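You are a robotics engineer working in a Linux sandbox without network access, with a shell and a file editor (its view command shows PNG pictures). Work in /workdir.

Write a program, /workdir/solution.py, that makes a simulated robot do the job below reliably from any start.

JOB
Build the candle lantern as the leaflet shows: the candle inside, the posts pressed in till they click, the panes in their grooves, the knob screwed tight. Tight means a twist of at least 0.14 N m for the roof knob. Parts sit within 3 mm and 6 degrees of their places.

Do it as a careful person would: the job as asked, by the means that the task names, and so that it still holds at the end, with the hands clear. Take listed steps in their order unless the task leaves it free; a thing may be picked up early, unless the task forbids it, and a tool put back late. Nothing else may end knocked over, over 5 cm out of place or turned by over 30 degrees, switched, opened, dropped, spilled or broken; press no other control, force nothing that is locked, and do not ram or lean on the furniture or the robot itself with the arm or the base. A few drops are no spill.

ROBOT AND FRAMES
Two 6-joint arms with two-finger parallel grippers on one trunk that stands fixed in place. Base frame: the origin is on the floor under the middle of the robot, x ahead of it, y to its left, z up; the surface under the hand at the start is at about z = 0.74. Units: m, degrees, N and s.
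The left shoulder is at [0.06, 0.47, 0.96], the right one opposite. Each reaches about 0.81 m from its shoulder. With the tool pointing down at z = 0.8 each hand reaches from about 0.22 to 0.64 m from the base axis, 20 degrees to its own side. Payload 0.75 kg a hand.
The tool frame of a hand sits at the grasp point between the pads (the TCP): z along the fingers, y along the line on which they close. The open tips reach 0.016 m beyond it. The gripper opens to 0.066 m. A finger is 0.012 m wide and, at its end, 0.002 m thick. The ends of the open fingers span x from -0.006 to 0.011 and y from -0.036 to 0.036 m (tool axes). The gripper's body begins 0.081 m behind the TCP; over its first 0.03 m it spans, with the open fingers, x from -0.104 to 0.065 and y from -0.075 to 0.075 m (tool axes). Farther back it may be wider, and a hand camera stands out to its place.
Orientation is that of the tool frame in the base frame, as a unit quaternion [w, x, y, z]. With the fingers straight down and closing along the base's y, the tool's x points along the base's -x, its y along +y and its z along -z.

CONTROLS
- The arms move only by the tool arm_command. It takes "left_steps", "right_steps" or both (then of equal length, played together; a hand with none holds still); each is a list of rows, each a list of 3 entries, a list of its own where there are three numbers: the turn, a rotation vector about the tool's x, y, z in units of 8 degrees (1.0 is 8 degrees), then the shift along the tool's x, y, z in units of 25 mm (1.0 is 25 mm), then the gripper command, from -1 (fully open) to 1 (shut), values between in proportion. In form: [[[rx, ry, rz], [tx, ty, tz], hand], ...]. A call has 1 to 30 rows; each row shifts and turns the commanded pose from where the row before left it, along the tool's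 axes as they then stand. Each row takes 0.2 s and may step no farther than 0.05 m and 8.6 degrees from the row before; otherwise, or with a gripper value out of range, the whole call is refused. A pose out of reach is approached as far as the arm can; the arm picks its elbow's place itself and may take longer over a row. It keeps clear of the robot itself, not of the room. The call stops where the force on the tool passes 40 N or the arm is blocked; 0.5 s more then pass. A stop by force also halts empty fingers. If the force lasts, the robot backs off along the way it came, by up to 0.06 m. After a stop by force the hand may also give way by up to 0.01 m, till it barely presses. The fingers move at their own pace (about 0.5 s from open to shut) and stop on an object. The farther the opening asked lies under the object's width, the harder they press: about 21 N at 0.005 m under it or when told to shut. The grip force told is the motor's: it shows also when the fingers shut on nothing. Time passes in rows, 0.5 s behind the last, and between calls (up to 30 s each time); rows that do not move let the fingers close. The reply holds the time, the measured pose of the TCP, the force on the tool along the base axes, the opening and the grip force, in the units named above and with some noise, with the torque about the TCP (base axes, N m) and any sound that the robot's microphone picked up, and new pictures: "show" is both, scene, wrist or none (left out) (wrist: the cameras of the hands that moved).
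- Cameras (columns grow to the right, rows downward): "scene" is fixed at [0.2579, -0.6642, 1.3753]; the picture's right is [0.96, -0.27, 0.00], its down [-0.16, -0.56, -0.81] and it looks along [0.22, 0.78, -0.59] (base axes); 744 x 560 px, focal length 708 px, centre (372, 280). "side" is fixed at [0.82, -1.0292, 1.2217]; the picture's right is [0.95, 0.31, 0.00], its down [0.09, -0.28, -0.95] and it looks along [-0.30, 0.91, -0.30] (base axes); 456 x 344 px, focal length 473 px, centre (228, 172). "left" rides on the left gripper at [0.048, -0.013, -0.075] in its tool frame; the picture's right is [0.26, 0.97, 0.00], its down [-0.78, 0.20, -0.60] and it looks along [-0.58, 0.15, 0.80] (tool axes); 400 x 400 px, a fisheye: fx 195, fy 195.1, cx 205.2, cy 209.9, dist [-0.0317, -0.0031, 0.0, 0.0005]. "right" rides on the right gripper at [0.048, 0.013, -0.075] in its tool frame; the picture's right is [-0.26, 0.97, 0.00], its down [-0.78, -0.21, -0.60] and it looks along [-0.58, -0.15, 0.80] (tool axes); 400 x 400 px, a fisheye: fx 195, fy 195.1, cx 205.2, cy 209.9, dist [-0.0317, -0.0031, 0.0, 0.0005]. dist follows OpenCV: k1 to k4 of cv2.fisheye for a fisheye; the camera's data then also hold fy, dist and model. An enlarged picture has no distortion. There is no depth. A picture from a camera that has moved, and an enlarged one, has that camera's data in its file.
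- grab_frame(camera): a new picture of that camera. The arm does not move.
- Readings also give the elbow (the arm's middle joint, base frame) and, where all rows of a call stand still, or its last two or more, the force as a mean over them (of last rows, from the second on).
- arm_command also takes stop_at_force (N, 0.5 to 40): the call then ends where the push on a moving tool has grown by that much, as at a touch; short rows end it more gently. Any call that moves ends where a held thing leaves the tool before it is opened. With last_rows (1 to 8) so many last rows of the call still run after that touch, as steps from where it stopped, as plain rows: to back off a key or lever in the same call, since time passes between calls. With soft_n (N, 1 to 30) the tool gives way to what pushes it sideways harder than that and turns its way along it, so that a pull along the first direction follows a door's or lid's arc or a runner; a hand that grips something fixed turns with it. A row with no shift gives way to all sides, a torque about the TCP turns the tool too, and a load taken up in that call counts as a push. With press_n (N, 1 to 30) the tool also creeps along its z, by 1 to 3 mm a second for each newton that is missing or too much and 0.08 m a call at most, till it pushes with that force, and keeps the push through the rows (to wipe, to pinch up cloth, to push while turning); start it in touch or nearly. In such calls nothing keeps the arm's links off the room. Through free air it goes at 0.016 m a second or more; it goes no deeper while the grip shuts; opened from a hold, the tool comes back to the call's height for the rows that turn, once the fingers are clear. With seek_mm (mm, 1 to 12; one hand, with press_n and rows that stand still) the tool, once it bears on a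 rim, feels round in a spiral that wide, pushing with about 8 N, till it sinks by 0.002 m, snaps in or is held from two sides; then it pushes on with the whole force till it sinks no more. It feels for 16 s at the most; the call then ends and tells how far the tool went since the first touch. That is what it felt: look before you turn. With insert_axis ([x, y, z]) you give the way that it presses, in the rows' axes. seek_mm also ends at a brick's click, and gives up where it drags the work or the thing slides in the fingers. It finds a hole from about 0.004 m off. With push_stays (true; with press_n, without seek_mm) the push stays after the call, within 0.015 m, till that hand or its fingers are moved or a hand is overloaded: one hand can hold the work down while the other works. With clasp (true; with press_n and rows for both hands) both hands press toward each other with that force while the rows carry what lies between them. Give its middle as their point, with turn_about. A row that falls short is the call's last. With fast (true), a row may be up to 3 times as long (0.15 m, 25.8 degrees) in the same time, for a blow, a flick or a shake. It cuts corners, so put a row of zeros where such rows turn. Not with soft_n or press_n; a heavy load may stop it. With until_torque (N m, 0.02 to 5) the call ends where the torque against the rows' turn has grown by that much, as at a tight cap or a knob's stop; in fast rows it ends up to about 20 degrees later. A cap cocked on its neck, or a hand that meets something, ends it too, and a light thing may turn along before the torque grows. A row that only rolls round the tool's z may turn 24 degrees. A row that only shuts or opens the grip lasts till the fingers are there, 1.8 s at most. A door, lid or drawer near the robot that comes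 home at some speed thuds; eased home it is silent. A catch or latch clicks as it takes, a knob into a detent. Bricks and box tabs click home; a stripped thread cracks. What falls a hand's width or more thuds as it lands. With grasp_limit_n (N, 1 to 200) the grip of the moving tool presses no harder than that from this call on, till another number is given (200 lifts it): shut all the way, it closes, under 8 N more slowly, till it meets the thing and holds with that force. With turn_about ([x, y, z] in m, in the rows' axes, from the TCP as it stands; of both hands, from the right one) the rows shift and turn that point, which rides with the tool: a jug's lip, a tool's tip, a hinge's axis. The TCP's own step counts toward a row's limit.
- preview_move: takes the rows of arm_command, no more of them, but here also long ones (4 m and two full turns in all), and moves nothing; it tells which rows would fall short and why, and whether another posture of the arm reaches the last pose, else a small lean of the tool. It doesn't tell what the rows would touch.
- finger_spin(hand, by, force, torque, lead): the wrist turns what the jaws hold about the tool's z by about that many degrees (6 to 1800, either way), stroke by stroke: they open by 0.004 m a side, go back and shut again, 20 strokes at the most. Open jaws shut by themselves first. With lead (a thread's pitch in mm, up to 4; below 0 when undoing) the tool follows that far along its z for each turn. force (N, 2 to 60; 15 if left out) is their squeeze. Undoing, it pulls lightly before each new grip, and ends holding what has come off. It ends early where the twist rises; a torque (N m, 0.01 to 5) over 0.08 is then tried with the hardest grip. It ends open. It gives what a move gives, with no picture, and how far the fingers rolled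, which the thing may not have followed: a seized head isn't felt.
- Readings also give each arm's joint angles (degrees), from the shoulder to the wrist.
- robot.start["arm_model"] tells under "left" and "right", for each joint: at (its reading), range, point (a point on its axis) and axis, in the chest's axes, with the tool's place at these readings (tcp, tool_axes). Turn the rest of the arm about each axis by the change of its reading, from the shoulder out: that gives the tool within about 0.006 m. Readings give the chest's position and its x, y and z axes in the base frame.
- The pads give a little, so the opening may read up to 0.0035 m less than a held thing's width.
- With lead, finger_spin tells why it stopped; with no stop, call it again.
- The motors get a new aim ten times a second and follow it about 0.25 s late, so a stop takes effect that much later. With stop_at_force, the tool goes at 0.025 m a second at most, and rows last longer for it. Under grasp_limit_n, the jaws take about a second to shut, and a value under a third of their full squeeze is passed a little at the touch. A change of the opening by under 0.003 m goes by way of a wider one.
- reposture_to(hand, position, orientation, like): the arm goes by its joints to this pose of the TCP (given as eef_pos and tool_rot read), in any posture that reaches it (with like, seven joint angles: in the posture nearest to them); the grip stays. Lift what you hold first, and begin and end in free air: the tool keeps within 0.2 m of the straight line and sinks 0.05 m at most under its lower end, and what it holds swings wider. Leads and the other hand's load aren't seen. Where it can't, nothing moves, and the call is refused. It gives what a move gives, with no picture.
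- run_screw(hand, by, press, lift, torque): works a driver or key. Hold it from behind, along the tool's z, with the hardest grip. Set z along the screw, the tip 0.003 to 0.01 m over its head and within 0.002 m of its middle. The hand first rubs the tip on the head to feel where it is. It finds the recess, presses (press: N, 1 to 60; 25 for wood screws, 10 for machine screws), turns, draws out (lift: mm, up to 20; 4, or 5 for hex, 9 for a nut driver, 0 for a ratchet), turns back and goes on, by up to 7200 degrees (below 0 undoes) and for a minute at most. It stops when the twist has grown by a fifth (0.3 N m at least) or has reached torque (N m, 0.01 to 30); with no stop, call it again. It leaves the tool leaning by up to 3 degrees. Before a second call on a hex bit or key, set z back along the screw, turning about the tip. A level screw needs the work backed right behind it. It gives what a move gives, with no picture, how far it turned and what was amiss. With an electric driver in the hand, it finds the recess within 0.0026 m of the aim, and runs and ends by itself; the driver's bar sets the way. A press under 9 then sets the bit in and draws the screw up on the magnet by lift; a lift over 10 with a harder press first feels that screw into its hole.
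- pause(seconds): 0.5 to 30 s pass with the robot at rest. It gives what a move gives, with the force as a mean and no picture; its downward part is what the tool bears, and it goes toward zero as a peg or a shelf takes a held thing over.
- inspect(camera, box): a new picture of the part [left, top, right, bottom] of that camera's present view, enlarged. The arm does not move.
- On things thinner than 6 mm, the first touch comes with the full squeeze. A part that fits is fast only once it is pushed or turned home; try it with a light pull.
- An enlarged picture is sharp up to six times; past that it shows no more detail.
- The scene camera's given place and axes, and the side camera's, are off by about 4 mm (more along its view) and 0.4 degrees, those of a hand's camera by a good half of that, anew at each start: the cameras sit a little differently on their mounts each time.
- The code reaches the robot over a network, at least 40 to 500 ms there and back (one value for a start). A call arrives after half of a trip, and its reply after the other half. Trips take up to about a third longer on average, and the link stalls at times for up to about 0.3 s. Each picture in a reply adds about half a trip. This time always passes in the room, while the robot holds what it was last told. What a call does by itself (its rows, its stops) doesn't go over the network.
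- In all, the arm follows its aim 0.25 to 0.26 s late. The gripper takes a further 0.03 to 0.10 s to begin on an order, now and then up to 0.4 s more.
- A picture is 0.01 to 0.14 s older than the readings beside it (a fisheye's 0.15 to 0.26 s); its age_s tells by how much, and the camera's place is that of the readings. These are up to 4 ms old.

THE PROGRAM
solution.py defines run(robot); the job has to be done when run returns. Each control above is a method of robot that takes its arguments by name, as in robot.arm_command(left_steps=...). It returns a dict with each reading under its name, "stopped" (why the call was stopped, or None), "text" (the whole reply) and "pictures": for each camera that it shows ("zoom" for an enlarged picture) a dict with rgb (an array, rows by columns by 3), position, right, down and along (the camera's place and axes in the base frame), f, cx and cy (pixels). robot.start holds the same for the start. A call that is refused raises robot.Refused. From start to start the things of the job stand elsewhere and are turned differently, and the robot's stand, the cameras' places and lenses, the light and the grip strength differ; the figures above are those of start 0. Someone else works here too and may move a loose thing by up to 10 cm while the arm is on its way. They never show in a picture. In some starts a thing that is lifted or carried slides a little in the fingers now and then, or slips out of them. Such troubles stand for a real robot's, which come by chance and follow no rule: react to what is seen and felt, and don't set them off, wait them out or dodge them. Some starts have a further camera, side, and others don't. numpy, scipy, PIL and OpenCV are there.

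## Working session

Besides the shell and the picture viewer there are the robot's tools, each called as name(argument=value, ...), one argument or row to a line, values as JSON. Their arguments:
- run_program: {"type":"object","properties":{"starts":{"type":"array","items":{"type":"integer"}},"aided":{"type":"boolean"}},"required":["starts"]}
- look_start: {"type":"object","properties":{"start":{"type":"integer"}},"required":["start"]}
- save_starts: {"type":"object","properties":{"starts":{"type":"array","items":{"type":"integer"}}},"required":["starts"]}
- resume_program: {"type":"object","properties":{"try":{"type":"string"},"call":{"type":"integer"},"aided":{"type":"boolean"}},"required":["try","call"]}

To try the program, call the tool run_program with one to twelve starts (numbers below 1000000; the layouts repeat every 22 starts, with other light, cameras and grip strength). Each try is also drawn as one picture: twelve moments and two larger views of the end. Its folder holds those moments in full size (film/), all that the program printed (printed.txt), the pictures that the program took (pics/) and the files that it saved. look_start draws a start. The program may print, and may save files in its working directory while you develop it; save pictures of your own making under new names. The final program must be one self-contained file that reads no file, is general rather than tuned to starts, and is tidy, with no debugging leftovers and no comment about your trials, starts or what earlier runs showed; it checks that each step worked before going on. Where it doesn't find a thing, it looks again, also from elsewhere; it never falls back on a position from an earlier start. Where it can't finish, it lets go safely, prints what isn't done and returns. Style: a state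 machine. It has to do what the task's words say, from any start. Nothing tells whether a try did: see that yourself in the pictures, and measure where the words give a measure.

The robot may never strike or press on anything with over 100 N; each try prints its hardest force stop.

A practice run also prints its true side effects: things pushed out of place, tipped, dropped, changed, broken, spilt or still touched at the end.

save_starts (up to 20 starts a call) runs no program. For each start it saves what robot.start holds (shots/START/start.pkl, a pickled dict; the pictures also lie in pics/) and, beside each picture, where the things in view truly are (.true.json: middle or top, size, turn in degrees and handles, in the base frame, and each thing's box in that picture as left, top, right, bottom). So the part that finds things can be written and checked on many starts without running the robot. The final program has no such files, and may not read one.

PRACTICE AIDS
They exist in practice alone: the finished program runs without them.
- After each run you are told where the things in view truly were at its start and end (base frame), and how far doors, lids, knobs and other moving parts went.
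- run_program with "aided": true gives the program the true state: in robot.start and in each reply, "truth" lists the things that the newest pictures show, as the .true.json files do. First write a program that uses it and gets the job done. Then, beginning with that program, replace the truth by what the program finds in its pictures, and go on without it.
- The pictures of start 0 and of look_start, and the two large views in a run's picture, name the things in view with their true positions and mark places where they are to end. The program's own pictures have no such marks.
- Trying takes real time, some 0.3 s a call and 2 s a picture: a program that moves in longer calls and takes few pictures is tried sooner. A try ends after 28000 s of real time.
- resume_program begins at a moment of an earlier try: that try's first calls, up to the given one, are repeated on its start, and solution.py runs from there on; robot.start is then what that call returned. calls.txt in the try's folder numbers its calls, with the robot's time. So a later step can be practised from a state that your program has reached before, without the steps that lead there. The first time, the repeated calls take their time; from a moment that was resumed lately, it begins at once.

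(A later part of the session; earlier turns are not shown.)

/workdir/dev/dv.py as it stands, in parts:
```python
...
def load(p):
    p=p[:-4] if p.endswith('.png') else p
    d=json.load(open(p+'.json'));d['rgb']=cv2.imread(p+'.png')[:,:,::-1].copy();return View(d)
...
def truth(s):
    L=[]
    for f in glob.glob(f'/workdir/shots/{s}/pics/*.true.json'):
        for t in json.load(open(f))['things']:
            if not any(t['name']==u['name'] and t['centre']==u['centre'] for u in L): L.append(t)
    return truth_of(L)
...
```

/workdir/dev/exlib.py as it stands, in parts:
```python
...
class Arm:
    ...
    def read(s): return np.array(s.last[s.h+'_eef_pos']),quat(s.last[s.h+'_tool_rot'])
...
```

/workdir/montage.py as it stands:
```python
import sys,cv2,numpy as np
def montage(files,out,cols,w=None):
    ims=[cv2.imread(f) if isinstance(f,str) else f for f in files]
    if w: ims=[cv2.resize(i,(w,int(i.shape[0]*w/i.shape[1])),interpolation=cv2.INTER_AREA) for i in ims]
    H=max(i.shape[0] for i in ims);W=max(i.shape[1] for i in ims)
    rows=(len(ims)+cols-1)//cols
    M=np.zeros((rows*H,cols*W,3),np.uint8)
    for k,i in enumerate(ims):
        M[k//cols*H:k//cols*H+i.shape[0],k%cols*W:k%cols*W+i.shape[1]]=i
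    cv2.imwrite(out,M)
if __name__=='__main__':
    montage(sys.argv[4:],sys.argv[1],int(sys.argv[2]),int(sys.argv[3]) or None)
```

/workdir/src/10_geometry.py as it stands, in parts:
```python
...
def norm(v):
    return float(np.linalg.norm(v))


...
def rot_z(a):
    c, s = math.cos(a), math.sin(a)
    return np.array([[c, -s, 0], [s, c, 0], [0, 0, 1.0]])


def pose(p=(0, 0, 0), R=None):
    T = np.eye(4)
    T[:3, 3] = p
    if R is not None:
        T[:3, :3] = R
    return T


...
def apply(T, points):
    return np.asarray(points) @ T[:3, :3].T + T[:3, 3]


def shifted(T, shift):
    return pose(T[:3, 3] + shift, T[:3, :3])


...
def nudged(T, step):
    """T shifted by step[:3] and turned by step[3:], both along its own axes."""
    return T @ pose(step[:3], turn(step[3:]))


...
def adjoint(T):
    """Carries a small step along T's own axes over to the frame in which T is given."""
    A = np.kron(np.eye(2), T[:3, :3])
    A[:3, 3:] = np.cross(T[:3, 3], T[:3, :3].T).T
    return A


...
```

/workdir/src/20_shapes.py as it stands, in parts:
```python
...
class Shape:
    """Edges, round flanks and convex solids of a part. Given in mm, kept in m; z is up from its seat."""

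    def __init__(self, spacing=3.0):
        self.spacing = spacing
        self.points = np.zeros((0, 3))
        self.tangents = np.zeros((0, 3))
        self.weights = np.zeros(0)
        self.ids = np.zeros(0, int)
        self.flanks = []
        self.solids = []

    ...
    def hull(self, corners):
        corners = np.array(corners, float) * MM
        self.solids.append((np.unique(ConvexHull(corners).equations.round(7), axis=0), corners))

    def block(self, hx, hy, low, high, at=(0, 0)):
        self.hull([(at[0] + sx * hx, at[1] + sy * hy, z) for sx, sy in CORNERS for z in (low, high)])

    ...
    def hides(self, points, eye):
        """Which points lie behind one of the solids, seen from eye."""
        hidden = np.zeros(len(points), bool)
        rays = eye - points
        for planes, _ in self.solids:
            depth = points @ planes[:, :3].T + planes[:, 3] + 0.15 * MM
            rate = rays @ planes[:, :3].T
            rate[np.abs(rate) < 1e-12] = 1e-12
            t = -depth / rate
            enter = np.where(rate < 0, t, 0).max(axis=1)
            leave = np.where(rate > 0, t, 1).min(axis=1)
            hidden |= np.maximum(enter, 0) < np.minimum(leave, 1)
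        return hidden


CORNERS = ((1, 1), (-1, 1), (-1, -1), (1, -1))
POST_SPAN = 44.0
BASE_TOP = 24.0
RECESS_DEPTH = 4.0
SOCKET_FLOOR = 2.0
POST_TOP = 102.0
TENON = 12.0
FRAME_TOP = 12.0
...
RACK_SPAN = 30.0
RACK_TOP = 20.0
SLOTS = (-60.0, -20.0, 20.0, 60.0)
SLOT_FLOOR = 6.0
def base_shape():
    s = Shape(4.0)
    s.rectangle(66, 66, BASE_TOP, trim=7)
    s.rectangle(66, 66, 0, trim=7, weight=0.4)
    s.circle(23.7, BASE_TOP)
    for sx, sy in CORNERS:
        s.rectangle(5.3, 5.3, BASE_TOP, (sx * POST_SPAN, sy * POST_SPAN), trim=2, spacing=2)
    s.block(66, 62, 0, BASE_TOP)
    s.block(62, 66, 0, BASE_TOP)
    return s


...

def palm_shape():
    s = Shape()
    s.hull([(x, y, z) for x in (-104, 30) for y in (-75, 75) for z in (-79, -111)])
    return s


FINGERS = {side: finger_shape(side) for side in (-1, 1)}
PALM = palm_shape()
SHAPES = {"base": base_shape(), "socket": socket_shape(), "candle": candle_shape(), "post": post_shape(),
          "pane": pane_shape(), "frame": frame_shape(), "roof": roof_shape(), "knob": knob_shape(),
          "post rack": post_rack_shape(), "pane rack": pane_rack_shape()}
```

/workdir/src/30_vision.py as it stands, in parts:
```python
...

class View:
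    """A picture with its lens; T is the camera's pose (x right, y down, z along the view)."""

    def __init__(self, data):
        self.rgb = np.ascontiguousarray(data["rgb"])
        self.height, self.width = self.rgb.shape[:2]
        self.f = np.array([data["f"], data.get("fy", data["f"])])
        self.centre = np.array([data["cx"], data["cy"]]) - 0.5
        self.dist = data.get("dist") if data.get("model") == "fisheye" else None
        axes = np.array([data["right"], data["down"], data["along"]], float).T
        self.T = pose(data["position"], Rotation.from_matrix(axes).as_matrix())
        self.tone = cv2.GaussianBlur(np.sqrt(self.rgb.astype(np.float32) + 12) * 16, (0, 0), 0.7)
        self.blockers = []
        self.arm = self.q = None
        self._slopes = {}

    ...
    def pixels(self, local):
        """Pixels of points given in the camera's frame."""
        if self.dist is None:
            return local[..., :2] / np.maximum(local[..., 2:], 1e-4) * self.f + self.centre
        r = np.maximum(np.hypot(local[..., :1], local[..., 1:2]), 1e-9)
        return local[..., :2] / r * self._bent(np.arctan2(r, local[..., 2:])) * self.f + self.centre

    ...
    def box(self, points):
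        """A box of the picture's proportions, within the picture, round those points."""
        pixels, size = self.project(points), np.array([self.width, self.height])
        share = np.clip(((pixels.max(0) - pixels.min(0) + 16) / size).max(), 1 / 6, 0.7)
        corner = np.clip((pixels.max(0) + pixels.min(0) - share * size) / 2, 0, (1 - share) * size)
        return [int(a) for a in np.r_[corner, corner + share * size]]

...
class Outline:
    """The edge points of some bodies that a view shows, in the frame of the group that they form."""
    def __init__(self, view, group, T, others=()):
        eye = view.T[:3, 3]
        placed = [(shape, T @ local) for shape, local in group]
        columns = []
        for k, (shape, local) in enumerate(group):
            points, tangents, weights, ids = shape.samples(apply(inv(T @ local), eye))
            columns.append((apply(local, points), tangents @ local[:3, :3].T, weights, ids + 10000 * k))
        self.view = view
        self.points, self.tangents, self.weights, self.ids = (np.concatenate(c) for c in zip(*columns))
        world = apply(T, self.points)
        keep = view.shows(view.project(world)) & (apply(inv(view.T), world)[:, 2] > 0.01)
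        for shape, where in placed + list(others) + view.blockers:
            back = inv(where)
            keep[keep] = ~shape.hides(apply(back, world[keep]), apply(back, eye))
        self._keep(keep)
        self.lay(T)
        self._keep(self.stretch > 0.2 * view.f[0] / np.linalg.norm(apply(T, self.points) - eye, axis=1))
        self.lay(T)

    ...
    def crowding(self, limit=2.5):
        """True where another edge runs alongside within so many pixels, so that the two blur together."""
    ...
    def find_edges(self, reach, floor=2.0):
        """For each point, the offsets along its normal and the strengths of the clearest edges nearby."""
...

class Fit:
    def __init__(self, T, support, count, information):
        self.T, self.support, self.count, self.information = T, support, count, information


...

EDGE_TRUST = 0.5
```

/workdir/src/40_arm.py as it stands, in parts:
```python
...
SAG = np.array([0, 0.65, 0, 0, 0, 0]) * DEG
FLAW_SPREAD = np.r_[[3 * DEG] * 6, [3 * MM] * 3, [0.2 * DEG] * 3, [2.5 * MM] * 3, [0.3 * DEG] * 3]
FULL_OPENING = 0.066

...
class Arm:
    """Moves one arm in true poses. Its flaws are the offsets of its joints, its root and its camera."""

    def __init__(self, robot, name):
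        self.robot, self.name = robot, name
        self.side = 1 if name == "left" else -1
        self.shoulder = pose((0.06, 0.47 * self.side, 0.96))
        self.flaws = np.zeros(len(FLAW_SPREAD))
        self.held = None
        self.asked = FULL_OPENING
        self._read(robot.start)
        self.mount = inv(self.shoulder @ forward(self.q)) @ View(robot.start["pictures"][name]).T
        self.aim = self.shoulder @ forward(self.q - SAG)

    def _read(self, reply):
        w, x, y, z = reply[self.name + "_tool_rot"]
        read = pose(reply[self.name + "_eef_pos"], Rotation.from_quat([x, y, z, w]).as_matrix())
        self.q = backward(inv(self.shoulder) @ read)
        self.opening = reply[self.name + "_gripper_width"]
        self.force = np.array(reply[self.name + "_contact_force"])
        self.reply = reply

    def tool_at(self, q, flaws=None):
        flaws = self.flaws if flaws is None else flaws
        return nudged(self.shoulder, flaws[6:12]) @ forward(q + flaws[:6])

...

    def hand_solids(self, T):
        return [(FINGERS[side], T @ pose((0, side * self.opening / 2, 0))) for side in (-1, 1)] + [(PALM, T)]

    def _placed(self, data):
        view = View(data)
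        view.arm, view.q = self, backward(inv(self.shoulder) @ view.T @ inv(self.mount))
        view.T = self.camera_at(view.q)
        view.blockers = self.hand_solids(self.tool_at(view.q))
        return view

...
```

```bash
cd /workdir && python3 - <<'EOF'
p='/workdir/src/30_vision.py';s=open(p).read()
i=s.index('class Fit:')
s=s[:i]+'''class Evidence:
    """The picture's edges near an outline, and the step toward them that they ask of the group."""

    def __init__(self, outline, reach):
        self.outline = outline
        self.weights = outline.weights * np.where(outline.crowding(), 0.3, 1.0)
        self.offsets, self.strengths = outline.find_edges(reach)

    def weigh(self, T, width):
        """Gives the information, the pull, and the weight of the points that lie on an edge."""
        o = self.outline
        camera = inv(o.view.T) @ T
        local = apply(camera, o.points)
        now = o.view.pixels(local)
        across = np.stack([((o.view.pixels(local + axis * 1e-5) - now) * o.normals).sum(1) / 1e-5
                           for axis in camera[:3, :3].T], axis=1)
        J = np.hstack([across, np.cross(o.points, across)])
        misses = self.offsets - ((now - o.pixels) * o.normals).sum(1)[:, None]
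        likely = self.strengths / (self.strengths + 8) * np.exp(-0.5 * (misses / width) ** 2)
        share = likely / (likely.sum(1, keepdims=True) + 0.06) * self.weights[:, None] * EDGE_TRUST
        hits = self.weights @ ((np.abs(misses) < 1.0) & (self.strengths > 0)).any(1)
        return J.T @ (J * share.sum(1)[:, None]), J.T @ (share * misses).sum(1), hits


class Fit:
    """A fitted pose, the share of its outline that lies on edges, and the number of outline points in view."""

    def __init__(self, T, support=0.0, count=0, doubt=None):
        self.T, self.support, self.count, self.doubt = T, support, count, doubt


def refine(views, group, T, spread, others=(), prior=None, reaches=(6, 4, 2.5, 2)):
    """Fits a rigid group's pose to the edges. spread: how far it may lie from prior, along its own axes."""
    prior = T if prior is None else prior
    stiffness = np.diag(1 / np.square(spread))
    fit = Fit(T, doubt=np.array(spread))
    for reach in reaches:
        outlines = [Outline(view, group, T, others) for view in views]
        found = [Evidence(outline, reach) for outline in outlines if len(outline) >= 5]
        if not found:
            break
        for width in WIDTHS * reach:
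            information, pull, hits = (sum(column) for column in zip(*(e.weigh(T, width) for e in found)))
            T = nudged(T, np.linalg.solve(information + stiffness, pull + stiffness @ gap(T, prior)))
        fit = Fit(T, hits / sum(e.weights.sum() for e in found), sum(len(e.weights) for e in found),
                  np.sqrt(np.diag(np.linalg.inv(information + stiffness))))
    return fit


def sweep(views, group, T, radius, step, yaws=(0.0,), others=(), blur=1.5):
    """The best match of the outline among level shifts and turns of T, and its score."""
    span = np.arange(-radius, radius + 1e-9, step)
    shifts = np.array([(x, y, 0) for x in span for y in span if math.hypot(x, y) < radius + step / 2])
    best = (-1.0, T)
    for yaw in yaws:
        start = pose(T[:3, 3], rot_z(yaw) @ T[:3, :3])
        poses = np.repeat(start[None], len(shifts), axis=0)
        poses[:, :3, 3] += shifts
        outlines = [Outline(view, group, start, others) for view in views]
        total = sum(len(o) for o in outlines)
        scores = sum(o.scores(poses, blur) * len(o) for o in outlines) / max(total, 1)
        if scores.max() > best[0]:
            best = (scores.max(), poses[scores.argmax()])
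    return best[1], best[0]
'''
s=s.replace('''class View:''','''EDGE_TRUST = 0.5
WIDTHS = np.array([0.6, 0.45, 0.35])


class View:''',1).replace("self.arm = self.q = None","self.owner = self.q = None")
s=s.replace('''            back = inv(where)
            keep[keep]''','''            if shape.clear:
                continue
            back = inv(where)
            keep[keep]''')
open(p,'w').write(s)

p='/workdir/src/20_shapes.py';s=open(p).read()
s=s.replace('''    def __init__(self, spacing=3.0):
        self.spacing = spacing
''','''    def __init__(self, spacing=3.0, clear=False):
        self.spacing, self.clear = spacing, clear
        self.corners = np.zeros((0, 3))
''')
s=s.replace('''        self.solids.append((np.unique(ConvexHull(corners).equations.round(7), axis=0), corners))
''','''        self.solids.append(np.unique(ConvexHull(corners).equations.round(7), axis=0))
        self.corners = np.vstack([self.corners, corners])
        self.middle = (self.corners.min(0) + self.corners.max(0)) / 2
        self.radius = np.linalg.norm(self.corners - self.middle, axis=1).max()
''')
s=s.replace('''        rays = eye - points
        for planes, _ in self.solids:
''','''        rays = eye - points
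        share = np.clip(((self.middle - points) * rays).sum(1) / (rays * rays).sum(1), 0, 1)
        if not (np.linalg.norm(points + share[:, None] * rays - self.middle, axis=1) < self.radius).any():
            return hidden
        for planes in self.solids:
''')
s=s.replace('''        return hidden


CORNERS''','''        return hidden

    def distance(self, points):
        """How near the nearest of the points comes to the solids, at the least."""
        if not len(points):
            return 1.0
        return min((points @ planes[:, :3].T + planes[:, 3]).max(axis=1).min() for planes in self.solids)


CORNERS''')
s=s.replace('''    s = Shape(4.0)
    for sy in (-1.5, 1.5):''','''    s = Shape(4.0, clear=True)
    for sy in (-1.5, 1.5):''')
i=s.index('def palm_shape');j=s.index('FINGERS =')
s=s[:i]+'''def palm_shape():
    """The fingers' rail, the bracket behind it and the wrist, in the tool's axes."""
    s = Shape()
    s.block(29, 76, -97, -73, (3, 0))
    s.block(42, 26, -140, -96, (-66, 0))
    s.block(36, 36, -230, -97)
    return s


def lens_shape(side):
    s = Shape()
    s.block(13, 13, -95, -69, (54, -13 * side))
    return s


'''+s[j:]
s=s.replace("PALM = palm_shape()\n","LENSES = {side: lens_shape(side) for side in (-1, 1)}\nPALM = palm_shape()\n")
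open(p,'w').write(s)

p='/workdir/src/40_arm.py';s=open(p).read()
s=s.replace('''    def hand_solids(self, T):
        return [(FINGERS[side], T @ pose((0, side * self.opening / 2, 0))) for side in (-1, 1)] + [(PALM, T)]
''','''    def hand_solids(self, T, opening):
        fingers = [(FINGERS[side], T @ pose((0, side * opening / 2, 0))) for side in (-1, 1)]
        return fingers + [(PALM, T), (LENSES[self.side], T)]
''').replace("view.arm, view.q","view.owner, view.q").replace("self.hand_solids(self.tool_at(view.q))","self.hand_solids(self.tool_at(view.q), self.opening)[:3]")
s=s.replace('''    def __init__(self, robot, name):
        self.robot, self.name = robot, name
        self.side''','''    spread = np.r_[[3 * DEG] * 6, [3 * MM] * 3, [0.2 * DEG] * 3, [2.5 * MM] * 3, [0.3 * DEG] * 3]
    jitter = np.r_[[0.4 * MM] * 3, [0.12 * DEG] * 3]

    def __init__(self, robot, name):
        self.robot, self.name = robot, name
        self.side''').replace("FLAW_SPREAD = np.r_[[3 * DEG] * 6, [3 * MM] * 3, [0.2 * DEG] * 3, [2.5 * MM] * 3, [0.3 * DEG] * 3]\n","").replace("len(FLAW_SPREAD)","len(self.spread)")
s+='''

class Watcher:
    """A camera that is fixed in the room. Its flaws are the error of its given pose."""

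    spread = np.r_[4 * MM, 4 * MM, 8 * MM, [0.4 * DEG] * 3]
    jitter = np.r_[[0.05 * MM] * 3, [0.005 * DEG] * 3]

    def __init__(self, robot, name):
        self.robot, self.name = robot, name
        self.flaws = np.zeros(6)

    def camera_at(self, given, flaws=None):
        return nudged(given, self.flaws if flaws is None else flaws)

    def _placed(self, data):
        view = View(data)
        view.owner, view.q = self, view.T
        view.T = self.camera_at(view.q)
        return view

    def look(self):
        return self._placed(self.robot.grab_frame(camera=self.name)["pictures"][self.name])

    def zoom(self, view, points):
        return self._placed(self.robot.inspect(camera=self.name, box=view.box(points))["pictures"]["zoom"])
'''
open(p,'w').write(s)
EOF
cat > src/50_world.py <<'EOF'


# ---------------------------------------------------------------- what is known of the table

TABLE_EDGE = 0.255
LEAFLET_FOOT = 0.725
LEAFLET_LEAN = 30 * DEG


class Thing:
    """A part or a rack. It rides with its parent, a thing or an arm, if it has one."""

    def __init__(self, kind, T, parent=None):
        self.kind, self.shape = kind, SHAPES[kind]
        self.put(T, parent)

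    def put(self, T, parent=None):
        self.parent = parent
        self.local = inv(self._frame()) @ T

    def _frame(self):
        if self.parent is None:
            return np.eye(4)
        return self.parent.tool if isinstance(self.parent, Arm) else self.parent.T

    @property
    def T(self):
        return self._frame() @ self.local

    @property
    def root(self):
        return self.parent.root if isinstance(self.parent, Thing) else self


class World:
    def __init__(self):
        self.things = []

    def add(self, kind, T, parent=None):
        self.things.append(Thing(kind, T, parent))
        return self.things[-1]

    def all(self, kind):
        return [thing for thing in self.things if thing.kind == kind]

    def one(self, kind):
        return next(iter(self.all(kind)), None)

    def roots(self):
        return [thing for thing in self.things if thing.parent is None]

    def members(self, root):
        return [thing for thing in self.things if thing.root is root]

    def solids(self, without=()):
        return [(thing.shape, thing.T) for thing in self.things if thing not in without]

    def group(self, root):
        """The shapes that ride rigidly with a thing, and everything else. Panes rattle, so they count as neither."""
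        members = [thing for thing in self.members(root) if thing.kind != "pane" or thing is root] or [root]
        back = inv(root.T)
        return [(thing.shape, back @ thing.T) for thing in members], self.solids(members)


def clearance(bodies, obstacles):
    """The least distance between two lists of placed shapes, up to 5 cm."""
    least = 0.05
    for shape, T in bodies:
        for other, where in obstacles:
            if norm(apply(T, shape.middle) - apply(where, other.middle)) < shape.radius + other.radius + least:
                relative = inv(T) @ where
                least = min(least, shape.distance(apply(relative, np.vstack([other.points[::2], other.corners]))),
                            other.distance(apply(inv(relative), np.vstack([shape.points[::2], shape.corners]))))
    return least


def room_clearance(bodies):
    """The least distance of placed shapes from the leaflet's stand and from the table."""
    points = np.vstack([apply(T, shape.corners) for shape, T in bodies])
    heights = points[:, 2] - TABLE
    stand = (LEAFLET_FOOT - points[:, 0]) * math.cos(LEAFLET_LEAN) + heights * math.sin(LEAFLET_LEAN)
    return stand.min(), heights.min()


def aim_view(view, world):
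    """Turns a hand camera's pose till the things' outlines lie roughly on the picture."""
    group = [(thing.shape, inv(view.T) @ thing.T) for thing in world.things if thing.kind != "pane"]
    span = np.arange(-8, 8.1, 0.7) * DEG
    turns = np.array([(x, y, z) for x in span for y in span for z in np.arange(-6, 6.1, 2) * DEG])
    poses = np.repeat(view.T[None], len(turns), axis=0)
    poses[:, :3, :3] = view.T[:3, :3] @ Rotation.from_rotvec(turns).as_matrix()
    start = poses[Outline(view, group, view.T).scores(poses, 2).argmax()]
    fit = refine([view], group, start, np.r_[[10 * MM] * 3, [3 * DEG] * 3], reaches=(6, 6, 4, 3))
    view.T = view.T @ inv(fit.T) @ view.T
    return fit


def calibrate(views, world, reaches=(5, 4, 3, 2, 2)):
    """Fits the cameras' flaws and the places of the things on the table to all views at once.

    Returns for each thing the share of its outline that lies on edges, view by view.
    """
    owners = list(dict.fromkeys(view.owner for view in views))
    roots = world.roots()
    spreads = ([owner.spread for owner in owners] + [view.owner.jitter for view in views]
               + [np.array([0.05, 0.05, 0.5])] * len(roots))
    ends = np.cumsum([len(spread) for spread in spreads])
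    place = {key: np.arange(end - len(spread), end) for key, spread, end in zip(owners + views + roots, spreads, ends)}
    stiffness = 1 / np.concatenate(spreads) ** 2
    level = np.eye(6)[:, [0, 1, 5]]
    softness = np.diag(np.r_[[0.2 * MM] * 3, [0.2 * DEG] * 3] ** 2)
    jitters = {view: gap(view.owner.camera_at(view.q), view.T) for view in views}
    supports = {}
    for reach in reaches:
        found = []
        for view in views:
            for root in roots:
                outline = Outline(view, *world.group(root)[:1], root.T, world.group(root)[1])
                if len(outline) >= 20:
                    found.append((view, root, Evidence(outline, reach)))
        levers = {view: np.stack([gap(view.owner.camera_at(view.q), view.owner.camera_at(view.q, view.owner.flaws + d))
                                  for d in np.eye(len(view.owner.spread)) * 1e-6], axis=1) / 1e-6 for view in views}
        for width in WIDTHS * reach:
            H = np.diag(stiffness)
            b = -stiffness * np.concatenate([owner.flaws for owner in owners] + [jitters[view] for view in views]
                                            + [np.zeros(3 * len(roots))])
            supports = {root: [] for root in roots}
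            for view, root, evidence in found:
                information, pull, hits = evidence.weigh(root.T, width)
                supports[root].append(hits / evidence.weights.sum())
                soften = np.linalg.inv(np.eye(6) + information @ softness) * min(1.0, supports[root][-1] / 0.7) ** 4
                seen = -adjoint(inv(root.T) @ view.T)
                J = np.hstack([seen @ levers[view], seen, level])
                index = np.r_[place[view.owner], place[view], place[root]]
                H[np.ix_(index, index)] += J.T @ soften @ information @ J
                b[index] += J.T @ soften @ pull
            step = np.linalg.solve(H, b)
            for owner in owners:
                owner.flaws = owner.flaws + step[place[owner]]
            for view in views:
                jitters[view] = jitters[view] + step[place[view]]
                view.T = nudged(view.owner.camera_at(view.q), jitters[view])
            for root in roots:
                root.put(nudged(root.T, level @ step[place[root]]))
    return supports
EOF
cat >> dev/dv.py <<'EOF'
class FakeRobot:
    def __init__(s,start): s.start=pickle.load(open(f'/workdir/shots/{start}/start.pkl','rb'))
def world_from(tr,noise=0,rng=np.random.default_rng(0)):
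    w=World();common=np.r_[rng.normal(0,3*noise,2),0]
    def nz(T): return nudged(shifted(T,common),np.r_[rng.normal(0,noise,2),0,0,0,rng.normal(0,noise*8)])
    for n in tr:
        if n not in('post','pane'): w.add(n,nz(pose((*tr[n][0][:2,3],TABLE),tr[n][0][:3,:3])))
    r=w.one('post rack')
    for sx,sy in CORNERS: w.add('post',r.T@pose(np.array([sx*RACK_SPAN,sy*RACK_SPAN,RACK_TOP])*MM),r)
    r=w.one('pane rack')
    for y in SLOTS: w.add('pane',r.T@pose(np.array([0,y,SLOT_FLOOR])*MM),r)
    return w
EOF
cat > dev/c1.py <<'EOF'
exec(open('/workdir/dev/dv.py').read())
import time
for st in (0,11):
  log=pickle.load(open(f'runs/006_start{st}/log.pkl','rb'));tr=truth(st);rob=FakeRobot(st);res=[]
  for sel in (range(0,7),range(7,14),range(13,20),range(20)):
    w=world_from(tr,.002);arms={h:Arm(rob,h) for h in('left','right')};views=[];t0=time.time()
    for off in (0,24):
        for k in sel:
            h,r,_,_=log[k+off];arms[h]._read(r);v=arms[h]._placed(r['pictures'][h]);f=aim_view(v,w);views.append(v)
    t1=time.time();sup=calibrate(views,w)
    print(st,sel,'t %.1f %.1f'%(t1-t0,time.time()-t1),{r.kind:round(float(np.median(s)),2) for r,s in sup.items() if s})
    print('  ',{r.kind:((r.T[:2,3]-tr[r.kind][0][:2,3])*1000).round(1).tolist() for r in w.roots()})
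    for a in arms.values():
        J=np.array([gap(a.camera_at(v.q),v.T) for v in views if v.owner is a]);u=np.r_[[DEG]*6,[MM]*3,[DEG]*3,[MM]*3,[DEG]*3]
        print('  ',a.name,(a.flaws/u).round(1),'jit',(J.std(0)/u[12:]).round(2))
EOF
python3 dev/c1.py
```

```text
0 range(0, 7) t 2.5 1.6 {'base': 0.96, 'socket': 0.87, 'candle': 0.88, 'frame': 0.94, 'roof': 0.82, 'knob': 0.79, 'post rack': 0.93, 'pane rack': 0.91}
   {'base': [-2.8, 1.0], 'socket': [-2.3, -0.2], 'candle': [-3.0, 0.4], 'frame': [-0.5, 0.7], 'roof': [-0.5, 1.4], 'knob': [-2.4, 2.2], 'post rack': [-4.3, 1.0], 'pane rack': [-3.3, 2.2]}
   left [ 0.8  0.1  0.  -1.3  2.2 -1.4  0.1  0.4  0.6  0.1 -0.2  0.  -0.4 -1.  -1.5 -0.1  0.   0. ] jit [0.03 0.08 0.09 0.02 0.04 0.03]
   right [ 0.5 -0.2  0.3 -0.6 -0.7 -2.8 -0.1 -0.4  0.1 -0.2 -0.2  0.  -2.3  0.4  0.5 -0.2 -0.1 -0.1] jit [0.07 0.1  0.11 0.02 0.02 0.03]
0 range(7, 14) t 2.5 1.7 {'base': 0.93, 'socket': 0.76, 'candle': 0.83, 'frame': 0.96, 'roof': 0.84, 'knob': 0.83, 'post rack': 0.79, 'pane rack': 0.85}
   {'base': [-3.0, 2.1], 'socket': [-3.4, -0.0], 'candle': [-3.2, 1.9], 'frame': [-0.8, 1.4], 'roof': [-0.5, 2.5], 'knob': [-2.8, 3.3], 'post rack': [-4.6, 1.9], 'pane rack': [-3.5, 3.2]}
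   left [ 0.9  0.3 -0.1 -1.4  2.3 -1.4  0.1  1.4  0.7  0.  -0.2  0.  -0.2 -0.9 -2.  -0.2  0.  -0. ] jit [0.06 0.11 0.03 0.04 0.02 0.05]
   right [ 0.6 -0.   0.1 -0.6 -0.6 -2.7 -0.1 -1.4  0.5 -0.1 -0.2  0.  -2.1 -0.1  1.2 -0.3 -0.1 -0.1] jit [0.06 0.07 0.07 0.02 0.02 0.02]
0 range(13, 20) t 2.4 1.7 {'base': 0.94, 'socket': 0.77, 'candle': 0.91, 'frame': 0.99, 'roof': 0.86, 'knob': 0.82, 'post rack': 0.79, 'pane rack': 0.88}
   {'base': [-3.0, 2.0], 'socket': [-3.1, -0.0], 'candle': [-3.3, 2.1], 'frame': [-0.8, 1.5], 'roof': [-0.7, 2.7], 'knob': [-2.9, 3.2], 'post rack': [-4.8, 2.3], 'pane rack': [-3.8, 3.3]}
   left [ 0.8  0.2  0.  -1.3  2.2 -1.5  0.1  1.   0.5  0.1 -0.2  0.   0.1 -0.6 -2.  -0.2  0.  -0. ] jit [0.09 0.12 0.11 0.03 0.02 0.03]
   right [ 0.7 -0.3  0.2 -0.7 -0.7 -2.6 -0.1 -1.  -0.5 -0.1 -0.1  0.  -2.8  0.5  1.5 -0.2 -0.1 -0.1] jit [0.06 0.07 0.08 0.04 0.02 0.02]
0 range(0, 20) t 6.7 4.9 {'base': 0.95, 'socket': 0.9, 'candle': 0.02, 'frame': 0.96, 'roof': 0.85, 'knob': 0.82, 'post rack': 0.88, 'pane rack': 0.89}
   {'base': [-3.0, 1.6], 'socket': [-2.9, 0.0], 'candle': [-3.6, 1.1], 'frame': [-0.8, 1.2], 'roof': [-0.8, 2.2], 'knob': [-2.9, 2.8], 'post rack': [-4.6, 1.6], 'pane rack': [-3.6, 2.8]}
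   left [ 0.8  0.3 -0.  -1.4  2.3 -1.4  0.1  0.9  0.8  0.  -0.3  0.  -0.2 -0.8 -1.9 -0.2  0.   0. ] jit [0.05 0.09 0.09 0.03 0.03 0.03]
   right [ 0.6 -0.2  0.2 -0.6 -0.7 -2.7 -0.1 -0.9  0.5 -0.2 -0.1  0.  -2.4  0.2  1.3 -0.3 -0.1 -0.1] jit [0.07 0.1  0.11 0.03 0.02 0.03]
11 range(0, 7) t 2.5 1.7 {'base': 0.99, 'socket': 0.9, 'candle': 0.92, 'frame': 0.98, 'roof': 0.86, 'knob': 0.86, 'post rack': 0.95, 'pane rack': 0.95}
   {'base': [0.5, 0.8], 'socket': [0.2, 1.3], 'candle': [-0.2, 1.3], 'frame': [0.3, 0.3], 'roof': [-0.1, 0.1], 'knob': [1.0, 0.5], 'post rack': [1.0, 2.0], 'pane rack': [1.3, 1.5]}
   left [-1.4  0.1 -0.4  4.   0.  -0.7 -0.1 -0.8 -0.3 -0.   0.1 -0.  -0.5 -2.4 -2.5  0.3 -0.1 -0. ] jit [0.09 0.06 0.06 0.03 0.03 0.04]
   right [-0.5 -0.4  0.4  0.9  0.1  0.9  0.1  0.8  0.1 -0.  -0.  -0.   0.4 -0.4 -1.7  0.  -0.2 -0.1] jit [0.06 0.03 0.09 0.02 0.03 0.03]
11 range(7, 14) t 2.4 1.8 {'base': 0.99, 'socket': 0.72, 'candle': 0.9, 'frame': 0.98, 'roof': 0.9, 'knob': 0.87, 'post rack': 0.92, 'pane rack': 0.95}
   {'base': [0.6, 0.0], 'socket': [0.0, 0.1], 'candle': [-0.0, 0.5], 'frame': [0.4, -0.7], 'roof': [0.7, -0.9], 'knob': [1.0, -0.2], 'post rack': [1.1, 1.1], 'pane rack': [1.1, 0.2]}
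   left [-1.5  0.4 -0.6  4.1 -0.1 -0.9 -0.2  0.1  0.4 -0.   0.1 -0.  -0.5 -2.4 -2.5  0.4 -0.  -0. ] jit [0.05 0.09 0.11 0.03 0.03 0.02]
   right [-0.4 -0.2  0.2  0.9  0.2  0.9  0.2 -0.   0.7 -0.1 -0.  -0.  -0.4 -0.8 -2.2 -0.  -0.  -0. ] jit [0.13 0.05 0.08 0.03 0.03 0.03]
11 range(13, 20) t 2.6 1.8 {'base': 0.97, 'socket': 0.78, 'candle': 0.93, 'frame': 0.99, 'roof': 0.91, 'knob': 0.84, 'post rack': 0.92, 'pane rack': 0.94}
   {'base': [1.2, 0.6], 'socket': [0.4, 0.7], 'candle': [0.7, 1.0], 'frame': [1.3, 0.0], 'roof': [1.2, -0.1], 'knob': [1.8, 0.3], 'post rack': [1.6, 2.0], 'pane rack': [1.9, 1.0]}
   left [-1.4  0.2 -0.4  4.1 -0.2 -0.7 -0.1 -0.5  0.6 -0.   0.1 -0.  -0.7 -2.4 -2.3  0.4 -0.  -0. ] jit [0.09 0.11 0.12 0.03 0.01 0.04]
   right [-0.4 -0.3  0.3  0.9  0.1  0.9  0.1  0.6  0.8 -0.1  0.  -0.  -0.4  0.1 -1.4  0.2 -0.1 -0.1] jit [0.05 0.04 0.05 0.03 0.02 0.04]
11 range(0, 20) t 7.0 4.8 {'base': 0.98, 'socket': 0.85, 'candle': 0.89, 'frame': 0.98, 'roof': 0.89, 'knob': 0.87, 'post rack': 0.93, 'pane rack': 0.95}
   {'base': [0.6, 0.3], 'socket': [0.3, 0.5], 'candle': [-0.0, 0.9], 'frame': [0.4, -0.2], 'roof': [0.3, -0.4], 'knob': [1.0, -0.0], 'post rack': [1.2, 1.5], 'pane rack': [1.3, 0.7]}
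   left [-1.5  0.1 -0.4  4.1 -0.2 -0.8 -0.1 -0.6  0.   0.   0.2 -0.  -0.6 -2.4 -2.5  0.4 -0.  -0. ] jit [0.06 0.09 0.1  0.03 0.02 0.04]
   right [-0.4 -0.3  0.3  0.9  0.2  0.9  0.1  0.6  0.4 -0.1  0.  -0.  -0.1 -0.3 -2.   0.  -0.1 -0.1] jit [0.1  0.07 0.08 0.03 0.03 0.03]
```

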